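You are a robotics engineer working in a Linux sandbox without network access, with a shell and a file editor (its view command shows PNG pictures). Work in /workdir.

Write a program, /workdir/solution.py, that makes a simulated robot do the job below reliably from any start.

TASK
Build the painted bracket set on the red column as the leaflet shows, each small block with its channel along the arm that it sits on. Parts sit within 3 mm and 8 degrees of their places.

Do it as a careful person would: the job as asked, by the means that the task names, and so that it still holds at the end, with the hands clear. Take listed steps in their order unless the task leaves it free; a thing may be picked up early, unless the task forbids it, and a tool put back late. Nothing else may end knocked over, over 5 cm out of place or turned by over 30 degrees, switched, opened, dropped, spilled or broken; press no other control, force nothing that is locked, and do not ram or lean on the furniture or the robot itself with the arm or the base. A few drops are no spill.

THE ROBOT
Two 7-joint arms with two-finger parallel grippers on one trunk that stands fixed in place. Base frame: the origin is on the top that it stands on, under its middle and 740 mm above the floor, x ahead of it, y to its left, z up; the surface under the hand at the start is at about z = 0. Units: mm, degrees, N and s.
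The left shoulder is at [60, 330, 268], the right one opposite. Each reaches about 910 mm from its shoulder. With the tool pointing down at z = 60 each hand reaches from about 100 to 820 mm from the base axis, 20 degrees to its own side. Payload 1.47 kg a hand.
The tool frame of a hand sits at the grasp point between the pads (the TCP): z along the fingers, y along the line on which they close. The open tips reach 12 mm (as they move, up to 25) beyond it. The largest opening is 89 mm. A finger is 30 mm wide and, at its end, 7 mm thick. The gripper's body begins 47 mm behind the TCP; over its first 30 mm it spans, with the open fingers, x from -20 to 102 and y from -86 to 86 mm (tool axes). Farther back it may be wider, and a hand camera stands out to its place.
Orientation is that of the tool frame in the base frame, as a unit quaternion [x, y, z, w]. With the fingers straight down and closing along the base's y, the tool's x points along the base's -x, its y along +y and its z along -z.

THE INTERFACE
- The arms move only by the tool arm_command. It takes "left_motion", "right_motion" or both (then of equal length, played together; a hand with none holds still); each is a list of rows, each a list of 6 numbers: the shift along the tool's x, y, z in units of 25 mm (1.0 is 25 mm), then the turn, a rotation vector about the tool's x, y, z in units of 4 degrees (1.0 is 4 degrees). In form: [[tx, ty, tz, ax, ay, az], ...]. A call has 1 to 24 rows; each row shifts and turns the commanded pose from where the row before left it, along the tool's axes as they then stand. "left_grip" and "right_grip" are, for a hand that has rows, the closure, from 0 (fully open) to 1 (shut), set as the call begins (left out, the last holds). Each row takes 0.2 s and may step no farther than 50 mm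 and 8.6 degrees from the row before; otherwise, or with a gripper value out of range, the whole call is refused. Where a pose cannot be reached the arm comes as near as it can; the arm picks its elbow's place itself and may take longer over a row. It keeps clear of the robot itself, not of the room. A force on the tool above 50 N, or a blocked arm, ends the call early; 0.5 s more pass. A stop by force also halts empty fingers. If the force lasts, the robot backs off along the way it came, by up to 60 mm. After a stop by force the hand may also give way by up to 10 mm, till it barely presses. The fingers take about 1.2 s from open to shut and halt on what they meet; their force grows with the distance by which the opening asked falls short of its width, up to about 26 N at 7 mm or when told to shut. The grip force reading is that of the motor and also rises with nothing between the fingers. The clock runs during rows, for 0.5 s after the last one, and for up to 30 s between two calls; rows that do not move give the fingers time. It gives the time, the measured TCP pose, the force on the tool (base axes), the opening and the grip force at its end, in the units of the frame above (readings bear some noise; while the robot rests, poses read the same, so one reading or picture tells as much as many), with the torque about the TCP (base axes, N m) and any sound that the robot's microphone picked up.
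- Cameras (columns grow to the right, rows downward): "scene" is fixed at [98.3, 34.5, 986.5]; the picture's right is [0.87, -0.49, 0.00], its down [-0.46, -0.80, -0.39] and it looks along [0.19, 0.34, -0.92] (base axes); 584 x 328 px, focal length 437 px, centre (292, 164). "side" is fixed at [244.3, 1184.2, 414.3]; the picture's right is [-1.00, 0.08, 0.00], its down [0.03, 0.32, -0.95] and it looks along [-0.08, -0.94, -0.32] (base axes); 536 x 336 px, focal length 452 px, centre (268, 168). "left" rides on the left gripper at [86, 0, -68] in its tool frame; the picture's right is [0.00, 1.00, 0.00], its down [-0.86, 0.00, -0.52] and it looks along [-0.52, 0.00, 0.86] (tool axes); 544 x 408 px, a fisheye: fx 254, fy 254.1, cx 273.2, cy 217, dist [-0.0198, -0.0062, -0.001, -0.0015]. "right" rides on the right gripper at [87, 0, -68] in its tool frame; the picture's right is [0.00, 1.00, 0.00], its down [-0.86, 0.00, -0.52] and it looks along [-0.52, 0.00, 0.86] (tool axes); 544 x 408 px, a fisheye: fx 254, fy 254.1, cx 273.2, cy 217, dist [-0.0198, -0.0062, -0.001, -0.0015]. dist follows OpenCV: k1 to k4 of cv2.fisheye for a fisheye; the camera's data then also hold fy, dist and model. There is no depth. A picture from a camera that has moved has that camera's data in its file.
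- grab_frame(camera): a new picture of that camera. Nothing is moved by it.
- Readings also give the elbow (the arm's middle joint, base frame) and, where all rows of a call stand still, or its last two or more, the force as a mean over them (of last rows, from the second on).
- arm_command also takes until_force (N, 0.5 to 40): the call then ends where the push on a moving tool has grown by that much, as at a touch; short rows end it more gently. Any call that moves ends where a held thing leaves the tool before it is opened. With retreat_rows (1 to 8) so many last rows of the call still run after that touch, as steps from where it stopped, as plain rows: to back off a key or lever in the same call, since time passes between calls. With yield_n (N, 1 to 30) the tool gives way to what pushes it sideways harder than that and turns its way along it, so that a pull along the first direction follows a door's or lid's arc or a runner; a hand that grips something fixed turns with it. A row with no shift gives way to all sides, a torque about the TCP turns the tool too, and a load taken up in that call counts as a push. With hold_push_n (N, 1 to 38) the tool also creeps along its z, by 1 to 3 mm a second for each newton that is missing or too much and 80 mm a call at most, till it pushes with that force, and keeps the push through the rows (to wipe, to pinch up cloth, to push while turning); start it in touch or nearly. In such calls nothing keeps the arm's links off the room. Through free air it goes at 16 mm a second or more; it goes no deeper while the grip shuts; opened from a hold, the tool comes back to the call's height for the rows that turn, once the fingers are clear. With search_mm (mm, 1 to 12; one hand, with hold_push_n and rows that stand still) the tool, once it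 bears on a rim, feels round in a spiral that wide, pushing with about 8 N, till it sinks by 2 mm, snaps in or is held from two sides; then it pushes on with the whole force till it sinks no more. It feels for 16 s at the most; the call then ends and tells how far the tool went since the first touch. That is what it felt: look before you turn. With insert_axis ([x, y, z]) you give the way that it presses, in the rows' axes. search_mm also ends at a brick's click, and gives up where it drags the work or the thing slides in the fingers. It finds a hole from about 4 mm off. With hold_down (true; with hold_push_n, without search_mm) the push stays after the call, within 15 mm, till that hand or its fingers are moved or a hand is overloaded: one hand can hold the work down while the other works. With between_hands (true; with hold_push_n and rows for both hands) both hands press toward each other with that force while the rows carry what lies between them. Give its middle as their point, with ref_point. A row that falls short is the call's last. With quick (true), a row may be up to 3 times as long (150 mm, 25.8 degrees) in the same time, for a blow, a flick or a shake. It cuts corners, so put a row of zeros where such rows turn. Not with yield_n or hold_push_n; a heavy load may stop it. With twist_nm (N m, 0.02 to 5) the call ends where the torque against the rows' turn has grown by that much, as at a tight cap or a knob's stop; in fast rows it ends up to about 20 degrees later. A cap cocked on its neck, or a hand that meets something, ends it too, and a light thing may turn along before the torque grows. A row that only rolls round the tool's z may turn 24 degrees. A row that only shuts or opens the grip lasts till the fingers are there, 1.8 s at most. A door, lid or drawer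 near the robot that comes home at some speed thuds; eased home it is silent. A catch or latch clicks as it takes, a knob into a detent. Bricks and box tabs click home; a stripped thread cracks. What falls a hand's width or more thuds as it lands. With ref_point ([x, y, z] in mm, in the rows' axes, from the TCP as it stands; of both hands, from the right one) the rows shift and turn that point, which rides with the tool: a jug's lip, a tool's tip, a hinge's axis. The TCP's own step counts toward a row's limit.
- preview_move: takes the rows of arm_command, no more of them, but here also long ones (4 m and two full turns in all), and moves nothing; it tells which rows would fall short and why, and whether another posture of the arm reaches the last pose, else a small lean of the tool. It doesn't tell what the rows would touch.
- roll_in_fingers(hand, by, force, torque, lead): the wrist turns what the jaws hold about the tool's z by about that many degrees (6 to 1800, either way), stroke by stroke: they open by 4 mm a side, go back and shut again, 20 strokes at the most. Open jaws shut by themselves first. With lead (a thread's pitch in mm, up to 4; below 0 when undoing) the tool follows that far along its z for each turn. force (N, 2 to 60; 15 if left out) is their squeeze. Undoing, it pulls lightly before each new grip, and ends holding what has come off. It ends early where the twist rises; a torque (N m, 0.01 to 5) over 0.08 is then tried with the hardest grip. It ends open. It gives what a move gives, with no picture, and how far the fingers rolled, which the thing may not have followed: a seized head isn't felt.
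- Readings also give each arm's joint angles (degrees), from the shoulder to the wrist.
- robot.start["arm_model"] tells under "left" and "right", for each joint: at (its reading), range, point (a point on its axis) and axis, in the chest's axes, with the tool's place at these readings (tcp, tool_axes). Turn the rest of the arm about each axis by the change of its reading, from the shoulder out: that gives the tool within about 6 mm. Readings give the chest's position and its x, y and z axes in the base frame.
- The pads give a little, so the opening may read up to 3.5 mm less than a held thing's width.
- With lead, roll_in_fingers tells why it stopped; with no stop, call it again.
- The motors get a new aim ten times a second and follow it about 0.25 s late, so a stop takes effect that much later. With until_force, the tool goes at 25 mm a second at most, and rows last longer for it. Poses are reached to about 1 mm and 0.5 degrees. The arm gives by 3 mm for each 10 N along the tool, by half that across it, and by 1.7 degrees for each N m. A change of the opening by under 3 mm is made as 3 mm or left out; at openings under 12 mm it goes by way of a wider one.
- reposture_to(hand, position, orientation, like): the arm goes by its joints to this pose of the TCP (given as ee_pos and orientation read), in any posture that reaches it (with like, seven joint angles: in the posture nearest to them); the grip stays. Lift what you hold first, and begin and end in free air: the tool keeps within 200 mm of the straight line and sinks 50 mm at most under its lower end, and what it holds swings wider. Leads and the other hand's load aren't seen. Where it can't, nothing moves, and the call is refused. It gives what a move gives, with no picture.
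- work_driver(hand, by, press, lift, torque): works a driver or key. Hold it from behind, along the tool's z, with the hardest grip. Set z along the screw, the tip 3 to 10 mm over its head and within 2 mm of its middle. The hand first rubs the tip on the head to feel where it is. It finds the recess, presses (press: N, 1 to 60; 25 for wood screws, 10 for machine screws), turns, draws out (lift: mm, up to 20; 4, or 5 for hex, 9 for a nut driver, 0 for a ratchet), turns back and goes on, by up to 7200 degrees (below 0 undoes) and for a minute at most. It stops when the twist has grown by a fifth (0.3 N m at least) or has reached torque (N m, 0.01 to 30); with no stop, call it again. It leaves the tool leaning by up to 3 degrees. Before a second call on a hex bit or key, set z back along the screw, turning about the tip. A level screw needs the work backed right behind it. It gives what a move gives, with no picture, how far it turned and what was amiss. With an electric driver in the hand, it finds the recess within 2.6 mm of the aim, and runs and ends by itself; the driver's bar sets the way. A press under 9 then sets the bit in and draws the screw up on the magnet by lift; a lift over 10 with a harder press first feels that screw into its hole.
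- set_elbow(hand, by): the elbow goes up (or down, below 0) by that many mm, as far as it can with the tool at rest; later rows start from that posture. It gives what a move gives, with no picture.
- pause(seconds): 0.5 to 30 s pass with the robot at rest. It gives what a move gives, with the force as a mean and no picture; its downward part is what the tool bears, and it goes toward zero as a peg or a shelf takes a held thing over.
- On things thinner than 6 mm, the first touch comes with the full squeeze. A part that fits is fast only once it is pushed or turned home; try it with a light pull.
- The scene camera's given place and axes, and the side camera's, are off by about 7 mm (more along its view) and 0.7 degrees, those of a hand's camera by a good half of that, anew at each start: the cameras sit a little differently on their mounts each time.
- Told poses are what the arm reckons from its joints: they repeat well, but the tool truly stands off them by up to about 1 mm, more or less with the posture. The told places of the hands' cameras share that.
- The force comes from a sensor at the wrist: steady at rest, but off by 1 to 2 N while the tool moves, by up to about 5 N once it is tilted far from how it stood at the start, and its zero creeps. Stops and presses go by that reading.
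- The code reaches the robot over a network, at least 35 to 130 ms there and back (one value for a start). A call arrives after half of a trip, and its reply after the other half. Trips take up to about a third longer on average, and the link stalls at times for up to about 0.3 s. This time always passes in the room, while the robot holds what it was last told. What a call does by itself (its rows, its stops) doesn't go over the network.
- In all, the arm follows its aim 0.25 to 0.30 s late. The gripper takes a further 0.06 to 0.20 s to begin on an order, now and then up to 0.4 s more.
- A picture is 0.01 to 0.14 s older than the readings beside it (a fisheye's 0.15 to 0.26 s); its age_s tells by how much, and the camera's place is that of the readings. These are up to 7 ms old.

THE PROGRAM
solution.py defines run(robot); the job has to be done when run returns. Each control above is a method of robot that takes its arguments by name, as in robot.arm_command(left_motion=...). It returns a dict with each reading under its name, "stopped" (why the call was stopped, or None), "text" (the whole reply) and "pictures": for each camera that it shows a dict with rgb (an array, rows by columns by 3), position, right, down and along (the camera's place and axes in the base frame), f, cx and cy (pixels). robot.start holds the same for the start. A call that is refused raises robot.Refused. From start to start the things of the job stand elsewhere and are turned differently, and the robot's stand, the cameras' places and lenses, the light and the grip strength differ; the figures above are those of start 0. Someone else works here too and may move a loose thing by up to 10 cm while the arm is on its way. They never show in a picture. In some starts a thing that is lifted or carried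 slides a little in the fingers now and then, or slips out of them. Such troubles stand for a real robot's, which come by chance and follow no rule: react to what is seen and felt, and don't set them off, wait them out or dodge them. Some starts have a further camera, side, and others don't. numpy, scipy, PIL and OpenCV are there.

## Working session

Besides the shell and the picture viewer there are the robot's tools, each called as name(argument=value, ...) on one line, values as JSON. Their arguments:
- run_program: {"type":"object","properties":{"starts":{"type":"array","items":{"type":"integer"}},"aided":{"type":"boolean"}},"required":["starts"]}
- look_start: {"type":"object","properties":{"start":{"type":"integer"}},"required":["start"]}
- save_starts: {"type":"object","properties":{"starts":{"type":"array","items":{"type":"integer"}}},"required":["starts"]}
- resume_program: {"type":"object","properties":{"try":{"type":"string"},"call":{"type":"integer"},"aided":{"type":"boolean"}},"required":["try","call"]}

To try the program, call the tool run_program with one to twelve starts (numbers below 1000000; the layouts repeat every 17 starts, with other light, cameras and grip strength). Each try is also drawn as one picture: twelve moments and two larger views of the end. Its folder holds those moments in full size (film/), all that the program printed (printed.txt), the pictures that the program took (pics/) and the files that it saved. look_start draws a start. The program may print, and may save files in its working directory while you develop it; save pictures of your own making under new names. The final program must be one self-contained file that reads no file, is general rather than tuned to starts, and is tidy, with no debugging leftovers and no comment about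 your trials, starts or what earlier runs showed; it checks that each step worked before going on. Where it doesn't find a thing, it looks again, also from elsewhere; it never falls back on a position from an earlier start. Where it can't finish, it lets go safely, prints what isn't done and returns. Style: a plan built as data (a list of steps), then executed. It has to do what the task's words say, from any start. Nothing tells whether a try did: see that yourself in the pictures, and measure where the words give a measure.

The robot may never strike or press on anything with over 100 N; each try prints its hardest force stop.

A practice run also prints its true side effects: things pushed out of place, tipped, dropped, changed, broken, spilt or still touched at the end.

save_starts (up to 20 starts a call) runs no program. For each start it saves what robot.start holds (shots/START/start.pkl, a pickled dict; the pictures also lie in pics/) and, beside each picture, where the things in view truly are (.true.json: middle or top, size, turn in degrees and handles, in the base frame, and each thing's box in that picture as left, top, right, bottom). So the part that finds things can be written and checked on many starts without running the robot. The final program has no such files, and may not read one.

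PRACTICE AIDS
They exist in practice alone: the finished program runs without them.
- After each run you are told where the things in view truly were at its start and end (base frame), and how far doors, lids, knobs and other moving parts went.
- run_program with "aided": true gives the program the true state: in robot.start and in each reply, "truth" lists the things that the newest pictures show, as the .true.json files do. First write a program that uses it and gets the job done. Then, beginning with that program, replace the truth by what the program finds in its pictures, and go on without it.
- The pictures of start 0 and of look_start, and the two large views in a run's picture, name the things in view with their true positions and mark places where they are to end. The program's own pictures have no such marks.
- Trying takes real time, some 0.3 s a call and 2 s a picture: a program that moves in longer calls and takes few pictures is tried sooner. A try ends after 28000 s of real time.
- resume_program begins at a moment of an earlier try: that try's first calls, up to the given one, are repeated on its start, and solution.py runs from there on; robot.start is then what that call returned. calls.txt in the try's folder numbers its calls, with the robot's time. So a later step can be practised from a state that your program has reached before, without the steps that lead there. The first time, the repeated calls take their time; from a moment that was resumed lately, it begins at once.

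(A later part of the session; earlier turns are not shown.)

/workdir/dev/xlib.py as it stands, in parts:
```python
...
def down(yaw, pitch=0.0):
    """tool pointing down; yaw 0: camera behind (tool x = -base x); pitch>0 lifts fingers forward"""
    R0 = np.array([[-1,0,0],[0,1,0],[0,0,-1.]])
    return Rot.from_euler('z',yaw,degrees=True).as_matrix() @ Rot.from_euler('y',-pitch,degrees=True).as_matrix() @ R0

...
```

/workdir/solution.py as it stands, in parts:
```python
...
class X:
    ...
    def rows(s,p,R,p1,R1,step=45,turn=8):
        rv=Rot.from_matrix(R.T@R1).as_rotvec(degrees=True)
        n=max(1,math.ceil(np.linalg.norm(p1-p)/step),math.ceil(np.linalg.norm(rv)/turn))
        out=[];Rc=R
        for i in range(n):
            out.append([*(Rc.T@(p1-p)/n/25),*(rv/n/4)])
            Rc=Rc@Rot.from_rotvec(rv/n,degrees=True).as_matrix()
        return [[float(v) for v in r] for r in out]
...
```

View /workdir/v/a.png

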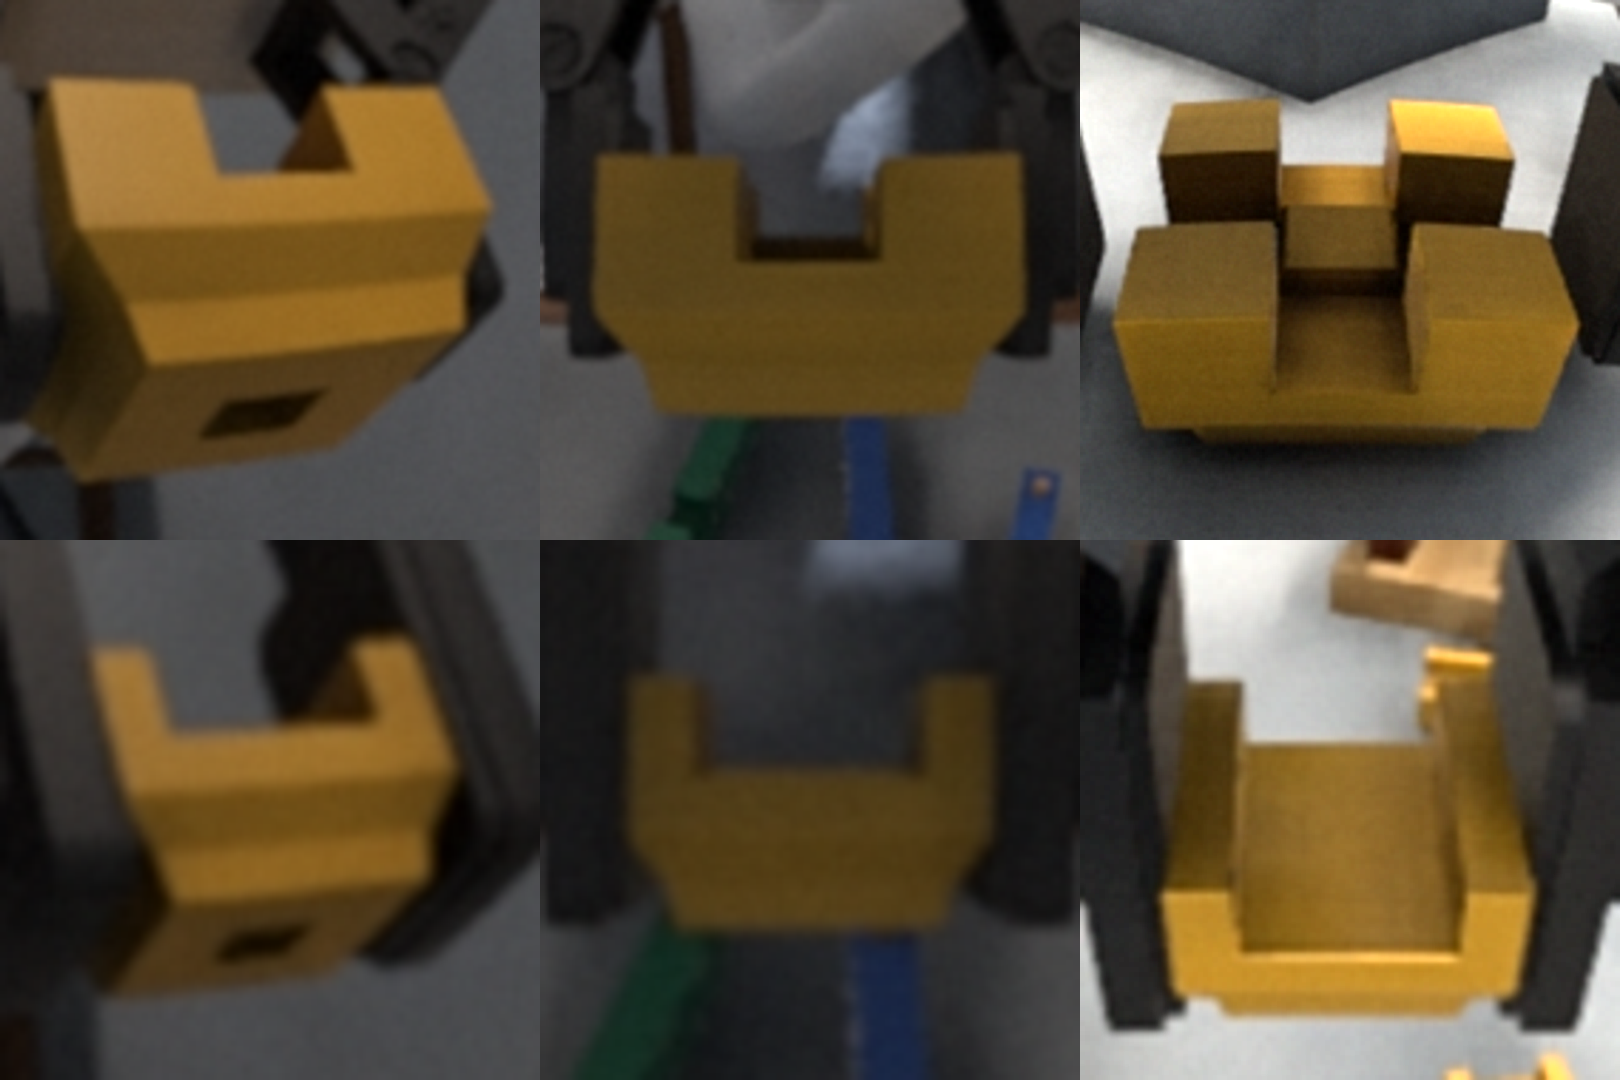

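```bash
cd /workdir; cat > dev/kin1.py <<'EOF'
import pickle, numpy as np, sys
sys.path.insert(0,'/workdir/dev')
from xlib import down
from scipy.spatial.transform import Rotation as Rot
np.set_printoptions(precision=1,suppress=True,linewidth=150)
st=pickle.load(open('/workdir/shots/3/start.pkl','rb'))
m=st['arm_model']['left']
def fk(q):
    P=np.array(m['point'])+[0,0,268];A=np.array(m['axis']);t=np.array(m['tcp'])+[0,0,268];T=np.array(m['tool_axes'])
    for i in range(7):
        R=Rot.from_rotvec(A[i]*(q[i]-m['at'][i]),degrees=True).as_matrix()
        P[i+1:]=(P[i+1:]-P[i])@R.T+P[i]; A[i+1:]=A[i+1:]@R.T; t=R@(t-P[i])+P[i]; T=T@R.T
    return t,T.T,P,A
def track(q,p1,R1,W):
    p0,R0,_,_=fk(q); rv=Rot.from_matrix(R0.T@R1).as_rotvec()
    for s in np.linspace(0,1,30)[1:]:
        p=p0+(p1-p0)*s; R=R0@Rot.from_rotvec(rv*s).as_matrix()
        for it in range(3):
            t,T,P,A=fk(q); J=np.r_[np.cross(A,t-P).T,A.T]
            e=np.r_[p-t,Rot.from_matrix(R@T.T).as_rotvec()]
            q=q+np.degrees(W*(np.linalg.pinv(J*W)@e))
    return q
data=[([540,130,240],down(0,20),[38.3, -2.5, -12.8, 123.7, -13.7, 41.7, -145.6]),
([540,0,240],down(0,20),[44.0, 10.1, -6.2, 108.0, -15.6, 46.7, -132.8]),
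([540,-130,240],down(0,20),[51.2, 27.8, -4.1, 82.3, -14.8, 57.0, -125.5]),
([500,-130,140],down(0,15),[51.0, 30.1, -1.9, 94.1, -14.6, 46.6, -121.4]),
([500,0,140],down(0,15),[41.8, 13.8, -2.5, 118.5, -14.5, 37.0, -130.0]),
([500,130,140],down(0,15),[32.4, 2.0, -6.3, 134.8, -12.6, 30.4, -143.7]),
([420,130,260],down(0),[39.5, -12.8, -9.5, 124.9, -2.4, 67.2, -148.9]),
([408,-78,200],down(0),[48.0, 14.2, 1.5, 103.8, -0.3, 62.2, -130.4]),
([408,-78,160],down(0),[47.7, 16.4, 2.0, 107.5, -0.6, 56.3, -130.2]),
([300,19,200],down(0),[48.2, -12.7, 4.1, 135.4, 1.0, 57.0, -128.1]),
([254,19,70],down(57),[45.4, -2.5, 12.7, 149.7, 1.4, 32.8, -65.7]),
([262,-82,60],down(20),[50.6, 14.0, 13.2, 130.7, -5.5, 36.0, -92.3]),
([262,-82,200],down(20),[48.6, -0.2, 15.4, 122.2, 0.0, 57.8, -96.2]),
([271,210,200],down(-16),[41.1, -47.9, -10.1, 159.1, -8.0, 68.7, -158.7]),
([271,210,80],down(-16),[40.6, -32.1, -13.9, 172.6, -11.9, 39.5, -158.0]),
([353,203,80],down(0),[39.2, -13.7, -16.9, 158.7, -7.3, 34.3, -151.4]),
([418,179,70],down(-17),[42.5, 1.7, -19.7, 145.0, 1.7, 33.6, -175.5])]
q=np.array(m['at'])
for p,R,qq in data:
    print(track(q,np.array(p,float),R,np.ones(7))-qq, fk(qq)[0]-p); q=np.array(qq)
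EOF
python3 dev/kin1.py
```

```text
[ 0.5 -0.2 -0.7  0.4 -0.1 -0.6 -0.1] [-0.3 -1.   0.2]
[ 0.9  0.2 -0.9 -0.1  0.6  0.2 -0.4] [0.6 0.  1.5]
[-0.6  0.4  0.8 -0.4 -0.9  0.3  0.5] [-1.2  0.2  1.5]
[ 0.8  0.1 -1.  -0.3  1.   0.4 -0.7] [ 0.2 -0.3 -0.6]
[ 1.7  0.2 -1.8 -0.   0.3 -0.3  0. ] [-1.  -0.1  0.9]
[ 1.3 -0.1 -1.4  0.2  0.1 -0.1 -0.1] [ 0.1 -0.6 -0.2]
[-4.8  0.6  4.3 -0.4  1.2  0.4 -1. ] [-0.1 -0.4  1.2]
[ 1.3 -0.2 -1.3  0.3  0.2 -0.3 -0. ] [ 1.3  0.5 -0.1]
[ 0.5  0.  -0.5  0.1  0.1 -0.3  0.1] [-0.4  0.3  0.6]
[ 0.8 -0.1 -0.9 -0.1 -0.2  0.5 -0.2] [ 0.1 -1.5 -1. ]
[ 0.4  0.1 -0.4 -0.  -0.4 -0.1  0. ] [-0.4  0.3 -0. ]
[-3.   0.3  3.  -0.1 -1.3 -0.2  1.1] [-0.4  1.2  0.1]
[ 1.  -0.1 -1.1 -0.1  0.1  0.4  0. ] [-0.4 -1.3 -1.1]
[-0.2 -0.   0.1  0.4  0.  -0.5 -0.1] [-0.1  0.1  2. ]
[-0.4  0.1  0.4 -0.1  0.6 -0.2 -0.6] [-1.   0.4 -0.5]
[ 0.   0.3  0.1 -0.3  0.5  0.4 -0.2] [0.1 0.6 0.2]
[-0.2 -0.3  0.3  0.3 -0.9 -0.1  0.8] [ 0.6  0.  -0.8]
```

```bash
cd /workdir
cat > dev/xlib.py <<'EOF'
import numpy as np, pickle, math
from scipy.spatial.transform import Rotation as Rot
np.set_printoptions(precision=2,suppress=True,linewidth=170)
DOWN=np.diag([-1.,1.,-1.])
def rot(v):
    return Rot.from_rotvec(v,degrees=True).as_matrix()
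def down(yaw, pitch=0.0):
    return rot([0,0,yaw])@rot([0,-pitch,0])@DOWN
def wrap(a,m=360): return (a+m/2)%m-m/2
class X:
    def __init__(s, robot):
        s.r=robot; s.last=robot.start; s.log=[]
        s.cmd={h:s.pose(h) for h in ('left','right')}
    def pose(s,h):
        return np.array(s.last[h+'_ee_pos']), Rot.from_quat(s.last[h+'_orientation']).as_matrix()
    def polar(s,h,p,R):
        b=np.array([60,330 if h=='left' else -330]); d=p[:2]-b
        phi=math.degrees(math.atan2(d[1],d[0]))
        Q=rot([0,0,-phi])@R
        ax=np.cross([0,0,-1],Q[:,2]); a=math.degrees(math.atan2(np.linalg.norm(ax),-Q[2,2]))
        t=ax/(np.linalg.norm(ax)+1e-12)*a
        U=rot(-t)@Q
        psi=math.degrees(math.atan2(U[1,0],U[0,0]))   # 0: camera away from the base
        return np.array([np.hypot(*d),phi,p[2],t[0],t[1],psi])
    def unpolar(s,h,v):
        b=np.array([60,330 if h=='left' else -330]); f=math.radians(v[1])
        return np.array([b[0]+v[0]*math.cos(f),b[1]+v[0]*math.sin(f),v[2]]), rot([0,0,v[1]])@rot([v[3],v[4],0])@down(v[5]+180)
    def ok(s,h,p,R): return abs(s.polar(h,np.array(p,float),R)[5])<160
    def send(s,h,poses,grip=None,**kw):
        p,R=s.cmd[h]; rows=[]
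        for p1,R1 in poses:
            rows.append([float(v) for v in (*(R.T@(p1-p)/25),*(Rot.from_matrix(R.T@R1).as_rotvec(degrees=True)/4))]); p,R=p1,R1
        for i in range(0,len(rows),24):
            a={h+'_motion':rows[i:i+24],**kw}
            if grip is not None: a[h+'_grip']=grip
            s.last=s.r.arm_command(**a)
            if s.last['stopped'] or 'out of reach' in s.last['text']:
                s.cmd[h]=s.pose(h); print(s.last['text'] if not s.last['stopped'] else s.last['stopped']); return False
        s.cmd[h]=(p,R); return True
    def go(s,h,p1,R1=None,grip=None,step=40,quiet=False,**kw):
        p,R=s.cmd[h]; p1=np.array(p1,float)
        if R1 is None: R1=R
        a,b=s.polar(h,p,R),s.polar(h,p1,R1); d=b-a
        n=max(1,math.ceil(np.linalg.norm([d[0],d[2],max(a[0],b[0])*math.radians(d[1])])/step),math.ceil((abs(d[1]+d[5])+np.hypot(d[3],d[4])+0.6*abs(d[1]))/7.5))
        ok=s.send(h,[s.unpolar(h,a+d*(i+1)/n) for i in range(n)],grip,**kw)
        p,R=s.pose(h)
        if not quiet: print(h,'go',p1.round(1),'err',(p-p1).round(1),Rot.from_matrix(R1.T@R).as_rotvec(degrees=True).round(1),s.last[h+'_force'],s.last[h+'_grip_width'],s.last[h+'_joint angles'])
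        return ok
    def shot(s,c,tag=''):
        r=s.r.grab_frame(camera=c)
        s.log.append((tag,c,r,s.last)); 
        return r
    def save(s):
        pickle.dump(s.log,open('log.pkl','wb'))
EOF
cat dev/xlib.py > solution.py; cat >> solution.py <<'EOF'

def run(robot):
    x=X(robot); L='left'
    try:
        x.go('right',[400,-330,330],down(90))
        R=down(57); P=np.array([300,100,200.])
        x.go(L,P,R)
        def st(tag,want):
            p,Rr=x.pose(L); print(tag,'want',R.T@(want-P),'got',R.T@(p-P),'err',R.T@(p-want),Rot.from_matrix(R.T@Rr).as_rotvec(degrees=True))
        for i in range(14):
            w=P+R[:,0]*0.15*i
            x.send(L,[(w+[0,0,3],R),(w,R)]); st('updown',w)
        for i in range(14):
            w=P+R[:,1]*0.15*i+[0,0,-2*i]
            x.send(L,[(w,R)]); st('desc',w)
        for i in range(10):
            w=P+R[:,1]*0.15*i
            x.send(L,[(w+[0,0,20],R)]); x.send(L,[(w+[0,0,10],R),(w,R)]); st('far',w)
        for i in range(10):
            x.send(L,[(P+[0,0,2*(i%2)],R@rot([0,0,0.15*i]))]); st('yaw %.2f'%(0.15*i),P)
        def around(tag,c,views):
            c=np.array(c,float)
            for yaw,pit,d in views:
                R=down(yaw,pit); p=c-R@np.array(d,float)
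                if not x.ok(L,p,R): print('skip',tag,yaw); continue
                cur=x.cmd[L][0]; top=max(p[2],150 if c[2]<100 else 200)
                x.go(L,[cur[0],cur[1],max(cur[2],top)],quiet=True); x.go(L,[p[0],p[1],top],R,quiet=True)
                x.go(L,p,R); x.shot(L,tag)
            cur=x.cmd[L][0]; x.go(L,[cur[0],cur[1],200],quiet=True)
        around('col',[408,-78,130],[(12,0,(0,0,40)),(12,0,(40,0,40)),(12,0,(80,0,40)),(12,25,(20,0,45)),(102,0,(0,0,40)),(102,0,(0,0,100)),(102,25,(20,0,45)),(57,0,(30,0,40)),(192,0,(30,0,40)),(192,0,(30,0,120))])
        around('cap',[254,19,20],[(57,0,(0,0,50)),(57,0,(80,0,50)),(147,20,(0,0,60)),(100,0,(30,0,50)),(-33,20,(0,0,60))])
        around('small',[262,-82,10],[(20,0,(0,0,50)),(20,0,(80,0,50)),(110,20,(0,0,60)),(110,0,(40,0,50)),(65,0,(30,0,50)),(200,20,(0,0,60))])
        around('sgreen',[164,179,15],[(196,0,(0,0,60)),(196,0,(60,0,60)),(196,25,(0,0,70)),(106,0,(0,0,60))])
        around('sgreen',[164,179,15],[(16,0,(-100,0,70))])
        around('lgreen',[271,210,20],[(164,0,(0,0,60)),(164,25,(0,0,70)),(74,0,(0,0,60)),(74,0,(80,0,60))])
        around('lblue',[353,203,20],[(1,0,(0,0,60)),(1,25,(0,0,70)),(91,0,(0,0,60)),(91,0,(80,0,60))])
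        around('sblue',[418,179,15],[(163,0,(0,0,60)),(163,0,(70,0,60)),(163,25,(0,0,70)),(73,0,(0,0,60))])
        around('post',[30,0,60],[(180,0,(-120,0,200)),(200,20,(-60,0,200))])
    finally:
        x.save()
EOF
```

```text
(no output)
```

run_program(starts=[3], aided=true)

```text
start 3: the program ran to its end; ended at 262 s after 231 calls; force stops 0; side effects: none; picture: runs/005_start3/film.png
truly, at the start (base frame, mm): column plinth middle [408.0, -78.0, 69.0], turned -168.0 degrees; large cap block middle [254.0, 19.0, 18.0], turned 57.0 degrees; short green arm middle [164.0, 179.0, 17.0], turned 106.0 degrees; short blue arm middle [418.0, 179.0, 17.0], turned 73.0 degrees; small block middle [155.0, 69.0, 11.0], turned -111.0 degrees; small block middle [304.0, -340.0, 11.0], turned -169.0 degrees; small block middle [262.0, -82.0, 11.0], turned 110.0 degrees; small block middle [245.0, -173.0, 11.0], turned -59.0 degrees; long green arm middle [271.0, 210.0, 23.0], turned 74.0 degrees; long blue arm middle [353.0, 203.0, 23.0], turned -89.0 degrees; small block middle [203.0, -73.0, 11.0], turned 39.0 degrees; small block middle [339.0, -247.0, 11.0], turned 64.0 degrees; small block middle [107.0, -11.0, 11.0], turned 145.0 degrees; small block middle [444.0, -235.0, 11.0], turned 19.0 degrees; leaflet middle [612.0, 1.0, 133.0], turned -90.0 degrees; marble slab middle [338.0, -485.0, 89.0], turned -90.0 degrees
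truly, at the end (base frame, mm): column plinth middle [408.0, -78.0, 69.0], turned -168.0 degrees; large cap block middle [254.0, 19.0, 18.0], turned 57.0 degrees; short green arm middle [164.0, 179.0, 17.0], turned 106.0 degrees; short blue arm middle [418.0, 179.0, 17.0], turned 73.0 degrees; small block middle [155.0, 69.0, 11.0], turned -111.0 degrees; small block middle [304.0, -340.0, 11.0], turned -169.0 degrees; small block middle [262.0, -82.0, 11.0], turned 110.0 degrees; small block middle [245.0, -173.0, 11.0], turned -59.0 degrees; long green arm middle [271.0, 210.0, 23.0], turned 74.0 degrees; long blue arm middle [353.0, 203.0, 23.0], turned -89.0 degrees; small block middle [203.0, -73.0, 11.0], turned 39.0 degrees; small block middle [339.0, -247.0, 11.0], turned 64.0 degrees; small block middle [107.0, -11.0, 11.0], turned 145.0 degrees; small block middle [444.0, -235.0, 11.0], turned 19.0 degrees; marble slab middle [338.0, -485.0, 89.0], turned -90.0 degrees; carved bracket middle [244.0, -425.0, 46.0], turned -180.0 degrees
 [84.1, -63.5, -46.2, 181.1, -46.5, 62.7, 101.1]
left go [106.3 162.5  75. ] err [-0.2  1.   0.1] [ 0.1 -0.2 -0.1] [-0.5, -0.3, 0.0] 88.8 [111.5, -79.1, -58.6, 181.0, -58.6, 78.6, 128.4]
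left go [192.4 187.2  78.4] err [-0.3  0.6  0.1] [ 0.  -0.2 -0.1] [-1.3, 0.2, -2.9] 88.8 [97.8, -97.2, -83.1, 162.7, -60.4, 95.3, 99.7]
left go [164. 179.  75.] err [-0.5  1.3  1.2] [ 0.1 -0.2 -0. ] [-0.6, 0.2, -0.1] 88.8 [106.5, -96.6, -70.0, 177.1, -70.3, 97.7, 29.8]
left go [ 67.9 151.4  85. ] err [-0.9  1.1  0.6] [-0.5 -0.1 -0.2] [-0.8, 0.0, -0.4] 88.8 [138.0, -95.7, -65.7, 177.1, -65.7, 97.2, -28.5]
left go [271. 210.  80.] err [-1.2  1.1  0.5] [-0.2 -0.3  0.2] [-0.5, -0.1, 0.0] 88.8 [93.1, -78.5, -72.0, 166.1, -69.6, 83.1, 63.5]
left go [299.4 201.8  83.4] err [-0.6  0.8 -0.2] [ 0.2  0.  -0.1] [-1.4, -0.1, -2.6] 88.8 [115.2, -70.0, -84.3, 141.0, -51.7, 91.4, 57.5]
left go [271. 210.  80.] err [-1.2  1.4  1.2] [-0.2 -0.1 -0.2] [-0.2, 0.5, -0.5] 88.8 [99.0, -96.5, -74.2, 165.1, -76.3, 100.5, -21.4]
left go [293.1 286.9  80. ] err [-1.1  1.4  1. ] [-0.2 -0.1 -0.2] [-0.9, 0.0, -0.4] 88.8 [78.5, -96.6, -73.9, 166.1, -75.9, 100.5, -40.8]
left go [353. 203.  80.] err [-1.5  1.   1. ] [-0.1 -0.  -0.1] [-0.5, 0.1, -0.1] 88.8 [108.1, -95.2, -77.3, 150.9, -81.4, 100.8, -99.7]
left go [323.4 202.5  83.4] err [-1.7  1.2  1.1] [ 0.1  0.  -0.2] [0.2, -0.3, 2.3] 88.8 [95.4, -94.0, -76.9, 174.3, -102.3, 95.1, -91.3]
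left go [353. 203.  80.] err [-1.   1.1  1.1] [-0.2 -0.1  0. ] [-0.3, -0.1, -0.1] 88.8 [106.2, -86.2, -78.3, 151.0, -77.7, 92.5, -11.3]
left go [351.6 283.   80. ] err [-1.5  1.   1.2] [-0.2 -0.1  0.1] [-0.6, -0.3, 0.0] 88.8 [89.0, -93.4, -76.7, 155.3, -79.2, 98.8, -24.4]
left go [418. 179.  75.] err [-0.9  1.2  1. ] [-0.1 -0.3  0.1] [-0.5, 0.1, -0.4] 88.8 [115.2, -68.3, -85.9, 138.5, -72.0, 76.6, 55.1]
left go [351.1 199.5  75. ] err [-1.2  0.3  1.5] [-0.1 -0.1  0.1] [-0.5, 0.2, -0.4] 88.8 [103.5, -70.2, -79.9, 152.1, -71.7, 77.2, 58.2]
left go [446.3 170.4  78.4] err [-1.1  0.4  1.5] [ 0.  -0.1 -0.3] [-1.6, 0.4, -2.4] 88.8 [137.5, -66.7, -96.5, 109.3, -51.9, 94.7, 44.9]
left go [418. 179.  75.] err [-1.2  1.4  1. ] [-0.1 -0.1 -0.2] [-0.6, 0.3, -0.2] 88.8 [117.0, -84.5, -82.1, 138.1, -80.4, 91.3, -31.3]
left go [150.  -0. 260.] err [-1.1  0.6  0.8] [ 0.2 -0.   0.1] [-0.4, 0.1, -0.3] 88.8 [128.2, -37.8, -42.7, 135.2, -25.4, 76.2, 98.7]
left go [147.3  42.7 227.4] err [-1.1  0.3  1.5] [-0.1  0.3 -0.1] [-0.8, 0.0, -1.9] 88.8 [117.1, -51.3, -48.0, 147.5, -17.4, 68.9, 106.8]
```

```bash
cd /workdir; cut -c1-170 runs/005_start3/printed.txt | head -78; python3 -c "
import pickle
from PIL import Image
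L=pickle.load(open('runs/005_start3/log.pkl','rb'))
print([(i,l[0]) for i,l in enumerate(L)])
def mont(idx,name):
    W=Image.new('RGB',(544*3,408*((len(idx)+2)//3)))
    for j,i in enumerate(idx):
        t,c,r=L[i][:3]
        W.paste(Image.fromarray(r['pictures'][c]['rgb']).rotate(180),((j%3)*544,(j//3)*408))
    W.save(name)
n=len(L)
mont([i for i in range(n) if L[i][0] in ('sgreen','post')]+[i for i in range(n) if L[i][0]=='lgreen'][1:2]+[i for i in range(n) if L[i][0]=='lblue'][1:2],'v/a.png')
"
```

```text
right go [ 400. -330.  330.] err [-0.3 -0.2  0.7] [ 0.2 -0.3  0.3] [0.0, -0.1, -0.6] 88.8 [18.3, -28.2, -14.2, 125.8, -6.5, 81.6, 96.9]
left go [300. 100. 200.] err [ 0.6 -0.3 -0.2] [-0.1 -0.2 -0.2] [-0.1, 0.2, 0.0] 88.8 [37.4, -25.2, 6.0, 145.8, 2.7, 59.3, -81.4]
updown want [0. 0. 0.] got [ 0.06 -0.28  0.4 ] err [ 0.06 -0.28  0.4 ] [-0.15 -0.21  0.03]
updown want [ 0.15 -0.    0.  ] got [ 0.14 -0.33  0.1 ] err [-0.01 -0.33  0.1 ] [-0.05 -0.16  0.03]
updown want [0.3 0.  0. ] got [ 0.11 -0.19 -0.2 ] err [-0.19 -0.19 -0.2 ] [-0.05 -0.16  0.03]
updown want [0.45 0.   0.  ] got [ 0.51 -0.69 -0.1 ] err [ 0.06 -0.69 -0.1 ] [-0.05 -0.16  0.03]
updown want [ 0.6 -0.   0. ] got [ 0.29 -0.66  0.  ] err [-0.31 -0.66  0.  ] [-0.05 -0.16  0.03]
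updown want [0.75 0.   0.  ] got [ 0.5  -0.33  0.1 ] err [-0.25 -0.33  0.1 ] [-0.05 -0.16  0.03]
updown want [ 0.9 -0.   0. ] got [ 0.86 -0.32  0.  ] err [-0.04 -0.32  0.  ] [-0.05 -0.16  0.03]
updown want [ 1.05 -0.    0.  ] got [ 0.8  -0.05 -0.1 ] err [-0.25 -0.05 -0.1 ] [-0.05 -0.16  0.03]
updown want [1.2 0.  0. ] got [ 0.78  0.09 -0.2 ] err [-0.42  0.09 -0.2 ] [-0.05 -0.16  0.03]
updown want [1.35 0.   0.  ] got [ 0.83 -0.18 -0.3 ] err [-0.52 -0.18 -0.3 ] [-0.05 -0.16  0.03]
updown want [ 1.5 -0.   0. ] got [ 0.78 -0.27 -0.1 ] err [-0.72 -0.27 -0.1 ] [-0.05 -0.16  0.03]
updown want [1.65 0.   0.  ] got [ 0.97 -0.15 -0.1 ] err [-0.68 -0.15 -0.1 ] [-0.05 -0.16  0.03]
updown want [ 1.8 -0.   0. ] got [ 1.67 -0.73  0.3 ] err [-0.13 -0.73  0.3 ] [-0.05 -0.16  0.03]
updown want [ 1.95 -0.    0.  ] got [ 1.37 -0.65  0.6 ] err [-0.58 -0.65  0.6 ] [-0.05 -0.16  0.03]
desc want [0. 0. 0.] got [ 0.28 -0.3   0.4 ] err [ 0.28 -0.3   0.4 ] [-0.05 -0.16  0.03]
desc want [0.   0.15 2.  ] got [-0.55 -0.12  2.7 ] err [-0.55 -0.27  0.7 ] [-0.15 -0.21  0.03]
desc want [0.  0.3 4. ] got [-0.75 -0.23  3.7 ] err [-0.75 -0.53 -0.3 ] [-0.05 -0.16  0.03]
desc want [-0.    0.45  6.  ] got [-0.34  0.58  6.1 ] err [-0.34  0.13  0.1 ] [-0.15 -0.21  0.03]
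desc want [-0.   0.6  8. ] got [-0.37  0.72  8.1 ] err [-0.37  0.12  0.1 ] [-0.05 -0.16  0.03]
desc want [-0.    0.75 10.  ] got [-0.45  0.77 10.3 ] err [-0.45  0.02  0.3 ] [-0.05 -0.16  0.03]
desc want [ 0.   0.9 12. ] got [-0.31  0.8  12.3 ] err [-0.31 -0.1   0.3 ] [-0.05 -0.16  0.03]
desc want [ 0.    1.05 14.  ] got [-0.42  0.63 14.1 ] err [-0.42 -0.42  0.1 ] [-0.05 -0.16  0.03]
desc want [-0.   1.2 16. ] got [-0.29  0.66 16.4 ] err [-0.29 -0.54  0.4 ] [-0.05 -0.16  0.03]
desc want [-0.    1.35 18.  ] got [-0.16  1.41 18.8 ] err [-0.16  0.06  0.8 ] [-0.05 -0.16  0.03]
desc want [ 0.   1.5 20. ] got [-0.07  1.36 19.6 ] err [-0.07 -0.14 -0.4 ] [-0.05 -0.16  0.03]
desc want [ 0.    1.65 22.  ] got [ 0.01  1.66 22.1 ] err [0.01 0.01 0.1 ] [-0.15 -0.21  0.03]
desc want [-0.   1.8 24. ] got [ 0.03  1.89 24.5 ] err [0.03 0.09 0.5 ] [-0.15 -0.21  0.03]
desc want [-0.    1.95 26.  ] got [ 0.01  1.66 26.3 ] err [ 0.01 -0.29  0.3 ] [-0.05 -0.16  0.03]
far want [0. 0. 0.] got [-0.    0.36  0.3 ] err [-0.    0.36  0.3 ] [-0.05 -0.16  0.03]
far want [0.   0.15 0.  ] got [-0.2   0.61  0.4 ] err [-0.2   0.46  0.4 ] [-0.15 -0.21  0.03]
far want [0.  0.3 0. ] got [0.02 0.94 0.2 ] err [0.02 0.64 0.2 ] [-0.05 -0.16  0.03]
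far want [-0.    0.45  0.  ] got [ 0.03  0.22 -0.3 ] err [ 0.03 -0.23 -0.3 ] [-0.05 -0.16  0.03]
far want [-0.   0.6  0. ] got [0.08 0.31 0.4 ] err [ 0.08 -0.29  0.4 ] [-0.15 -0.21  0.03]
far want [-0.    0.75  0.  ] got [-0.37  0.72 -0.3 ] err [-0.37 -0.03 -0.3 ] [-0.15 -0.21  0.03]
far want [0.  0.9 0. ] got [-0.29  1.38 -0.3 ] err [-0.29  0.48 -0.3 ] [-0.05 -0.16  0.03]
far want [0.   1.05 0.  ] got [0.04 1.17 0.3 ] err [0.04 0.12 0.3 ] [-0.15 -0.21  0.03]
far want [-0.   1.2  0. ] got [ 0.04  1.53 -0.3 ] err [ 0.04  0.33 -0.3 ] [-0.05 -0.16  0.03]
far want [-0.    1.35  0.  ] got [-0.35  1.66 -0.4 ] err [-0.35  0.31 -0.4 ] [-0.05 -0.16  0.03]
yaw 0.00 want [0. 0. 0.] got [0.27 0.42 0.  ] err [0.27 0.42 0.  ] [-0.05 -0.16  0.03]
yaw 0.15 want [0. 0. 0.] got [ 0.38  0.59 -1.9 ] err [ 0.38  0.59 -1.9 ] [-0.05 -0.16  0.03]
yaw 0.30 want [0. 0. 0.] got [0.44 0.31 0.6 ] err [0.44 0.31 0.6 ] [-0.05 -0.16  0.03]
yaw 0.45 want [0. 0. 0.] got [ 0.41  0.45 -1.7 ] err [ 0.41  0.45 -1.7 ] [-0.15 -0.21  0.54]
yaw 0.60 want [0. 0. 0.] got [0.39 0.23 0.6 ] err [0.39 0.23 0.6 ] [-0.15 -0.21  0.54]
yaw 0.75 want [0. 0. 0.] got [ 0.3   0.64 -2.  ] err [ 0.3   0.64 -2.  ] [-0.15 -0.21  0.54]
yaw 0.90 want [0. 0. 0.] got [0.24 0.56 0.3 ] err [0.24 0.56 0.3 ] [-0.05 -0.16  1.05]
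yaw 1.05 want [0. 0. 0.] got [ 0.16  0.61 -2.  ] err [ 0.16  0.61 -2.  ] [-0.05 -0.16  1.05]
yaw 1.20 want [0. 0. 0.] got [0.47 0.53 0.3 ] err [0.47 0.53 0.3 ] [-0.05 -0.16  1.05]
yaw 1.35 want [0. 0. 0.] got [ 0.08  0.67 -1.8 ] err [ 0.08  0.67 -1.8 ] [-0.15 -0.21  1.31]
left go [408. -78. 170.] err [0.  0.4 0.4] [ 0.  -0.1 -0.2] [-0.5, 0.2, -0.1] 88.8 [42.0, 15.8, 8.3, 106.9, -2.8, 57.5, -116.3]
left go [447.1 -69.7 170. ] err [-0.5 -0.2  0.1] [ 0.  -0.1 -0.1] [-0.3, 0.1, -0.4] 88.8 [39.2, 19.5, 7.8, 101.7, -3.1, 59.0, -119.9]
left go [486.3 -61.4 170. ] err [-0.5  0.7 -0.5] [ 0.   0.  -0.1] [-0.1, 0.2, -0.4] 88.8 [36.3, 23.7, 7.4, 95.6, -3.5, 60.9, -123.1]
left go [407.1 -78.2 179.2] err [-0.   0.1 -0. ] [ 0.2  0.  -0. ] [0.0, -0.3, 2.1] 88.8 [49.9, 10.1, 7.6, 116.9, -33.4, 48.7, -89.3]
left go [408. -78. 170.] err [-0.2 -0.4  0.5] [0.2 0.  0.2] [-0.4, 0.2, -0.1] 88.8 [49.5, 15.7, 0.2, 106.8, -0.2, 57.5, -28.5]
left go [408. -78. 230.] err [-1.1  0.   0.2] [ 0.1 -0.1  0.2] [-0.4, 0.2, -0.3] 88.8 [49.1, 12.5, 0.7, 101.0, -0.3, 66.5, -28.4]
left go [408.2 -78.9 179.2] err [ 0.  -0.   0.1] [-0.   0.1  0.2] [-1.1, -0.4, 0.4] 88.8 [53.9, 35.3, 0.3, 74.7, -9.9, 93.1, -22.5]
left go [424.3 -52.8 170. ] err [-0.2  0.  -0.2] [-0.2  0.1 -0.1] [-0.2, -0.1, -0.3] 88.8 [41.6, 14.5, 5.2, 108.6, -1.4, 57.1, -75.5]
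left go [378.7 -84.2 170. ] err [-0.5  0.6  0.8] [-0.1  0.1  0.3] [0.0, -0.5, -0.5] 88.8 [53.5, 12.9, -1.2, 110.6, 0.3, 56.3, 64.0]
left go [378.7 -84.2 250. ] err [-0.9  0.   0. ] [-0.1  0.1  0.3] [-0.3, 0.0, -0.4] 88.8 [53.1, 9.1, -0.7, 102.3, 0.1, 68.5, 64.2]
left go [254.  19.  70.] err [-0.2  0.3  1. ] [-0.3 -0.   0. ] [-0.5, 0.0, -0.1] 88.8 [60.5, -2.6, -2.4, 149.6, -0.1, 33.2, -65.0]
left go [297.6  86.1  70. ] err [-0.5  0.3  0.8] [-0.3 -0.   0. ] [-0.1, 0.4, 0.2] 88.8 [54.2, -7.2, -8.7, 154.7, -1.9, 32.7, -75.9]
left go [271.2   7.8  76.4] err [-0.4  0.1  0.8] [ 0.1 -0.2  0. ] [-1.0, -0.1, -1.3] 88.8 [53.2, 11.8, 0.0, 127.7, 7.9, 59.8, 15.1]
left go [248.8  48.5  70. ] err [-0.5  0.7  0.2] [-0.1 -0.2  0.3] [-0.6, 0.0, -0.4] 88.8 [58.3, -7.4, -2.3, 155.0, -0.3, 32.6, -24.0]
left go [236.8  30.2  76.4] err [-0.7  0.4  0. ] [ 0.1  0.  -0.1] [0.0, 0.1, 1.1] 88.8 [65.3, -12.5, -9.2, 164.7, -47.1, 13.2, -112.1]
left go [262. -82.  60.] err [-0.6  0.1 -0.6] [-0.2 -0.   0.2] [-0.5, -0.5, -0.2] 88.8 [76.3, 14.2, -12.3, 130.5, 5.0, 36.0, -99.9]
left go [337.2 -54.6  60. ] err [-0.9  1.  -0.7] [-0.3 -0.1  0.2] [-0.3, 0.2, -0.4] 88.8 [71.8, 16.8, -17.6, 127.3, 8.2, 37.2, -111.9]
left go [ 269.  -101.3   66.4] err [-0.3  1.1 -0.4] [-0.1 -0.   0.1] [-1.2, -0.4, -0.5] 88.8 [85.0, 31.0, -23.1, 103.7, 10.0, 68.0, -12.8]
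left go [248.3 -44.4  60. ] err [-0.8  0.4  0.2] [ 0.2 -0.3 -0.1] [-0.5, -0.1, -0.6] 88.8 [90.5, 8.6, -26.7, 139.0, 6.7, 33.7, -11.4]
left go [274.7 -54.8  60. ] err [-0.2  0.4 -0.2] [-0.3 -0.2  0.2] [-0.4, -0.1, -0.5] 88.8 [89.9, 12.7, -28.7, 134.2, 10.6, 35.4, -62.1]
left go [281.3 -75.   66.4] err [-0.7  0.4 -0.1] [ 0.1  0.1 -0. ] [-0.7, -0.1, -2.8] 88.8 [86.8, 20.5, -34.3, 123.2, 39.3, 53.1, 45.7]
left go [164. 179.  75.] err [-0.4  0.8  0.1] [-0.1 -0.1 -0.2] [-0.5, 0.2, -0.1] 88.8 [84.1, -63.5, -46.2, 181.1, -46.5, 62.7, 101.1]
left go [106.3 162.5  75. ] err [-0.2  1.   0.1] [ 0.1 -0.2 -0.1] [-0.5, -0.3, 0.0] 88.8 [111.5, -79.1, -58.6, 181.0, -58.6, 78.6, 128.4]
left go [192.4 187.2  78.4] err [-0.3  0.6  0.1] [ 0.  -0.2 -0.1] [-1.3, 0.2, -2.9] 88.8 [97.8, -97.2, -83.1, 162.7, -60.4, 95.3, 99.7]
left go [164. 179.  75.] err [-0.5  1.3  1.2] [ 0.1 -0.2 -0. ] [-0.6, 0.2, -0.1] 88.8 [106.5, -96.6, -70.0, 177.1, -70.3, 97.7, 29.8]
left go [ 67.9 151.4  85. ] err [-0.9  1.1  0.6] [-0.5 -0.1 -0.2] [-0.8, 0.0, -0.4] 88.8 [138.0, -95.7, -65.7, 177.1, -65.7, 97.2, -28.5]
left go [271. 210.  80.] err [-1.2  1.1  0.5] [-0.2 -0.3  0.2] [-0.5, -0.1, 0.0] 88.8 [93.1, -78.5, -72.0, 166.1, -69.6, 83.1, 63.5]
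left go [299.4 201.8  83.4] err [-0.6  0.8 -0.2] [ 0.2  0.  -0.1] [-1.4, -0.1, -2.6] 88.8 [115.2, -70.0, -84.3, 141.0, -51.7, 91.4, 57.5]
[(0, 'col'), (1, 'col'), (2, 'col'), (3, 'col'), (4, 'col'), (5, 'col'), (6, 'col'), (7, 'col'), (8, 'col'), (9, 'col'), (10, 'cap'), (11, 'cap'), (12, 'cap'), (13, 'cap'), (14, 'cap'), (15, 'small'), (16, 'small'), (17, 'small'), (18, 'small'), (19, 'small'), (20, 'small'), (21, 'sgreen'), (22, 'sgreen'), (23, 'sgreen'), (24, 'sgreen'), (25, 'sgreen'), (26, 'lgreen'), (27, 'lgreen'), (28, 'lgreen'), (29, 'lgreen'), (30, 'lblue'), (31, 'lblue'), (32, 'lblue'), (33, 'lblue'), (34, 'sblue'), (35, 'sblue'), (36, 'sblue'), (37, 'sblue'), (38, 'post'), (39, 'post')]
```

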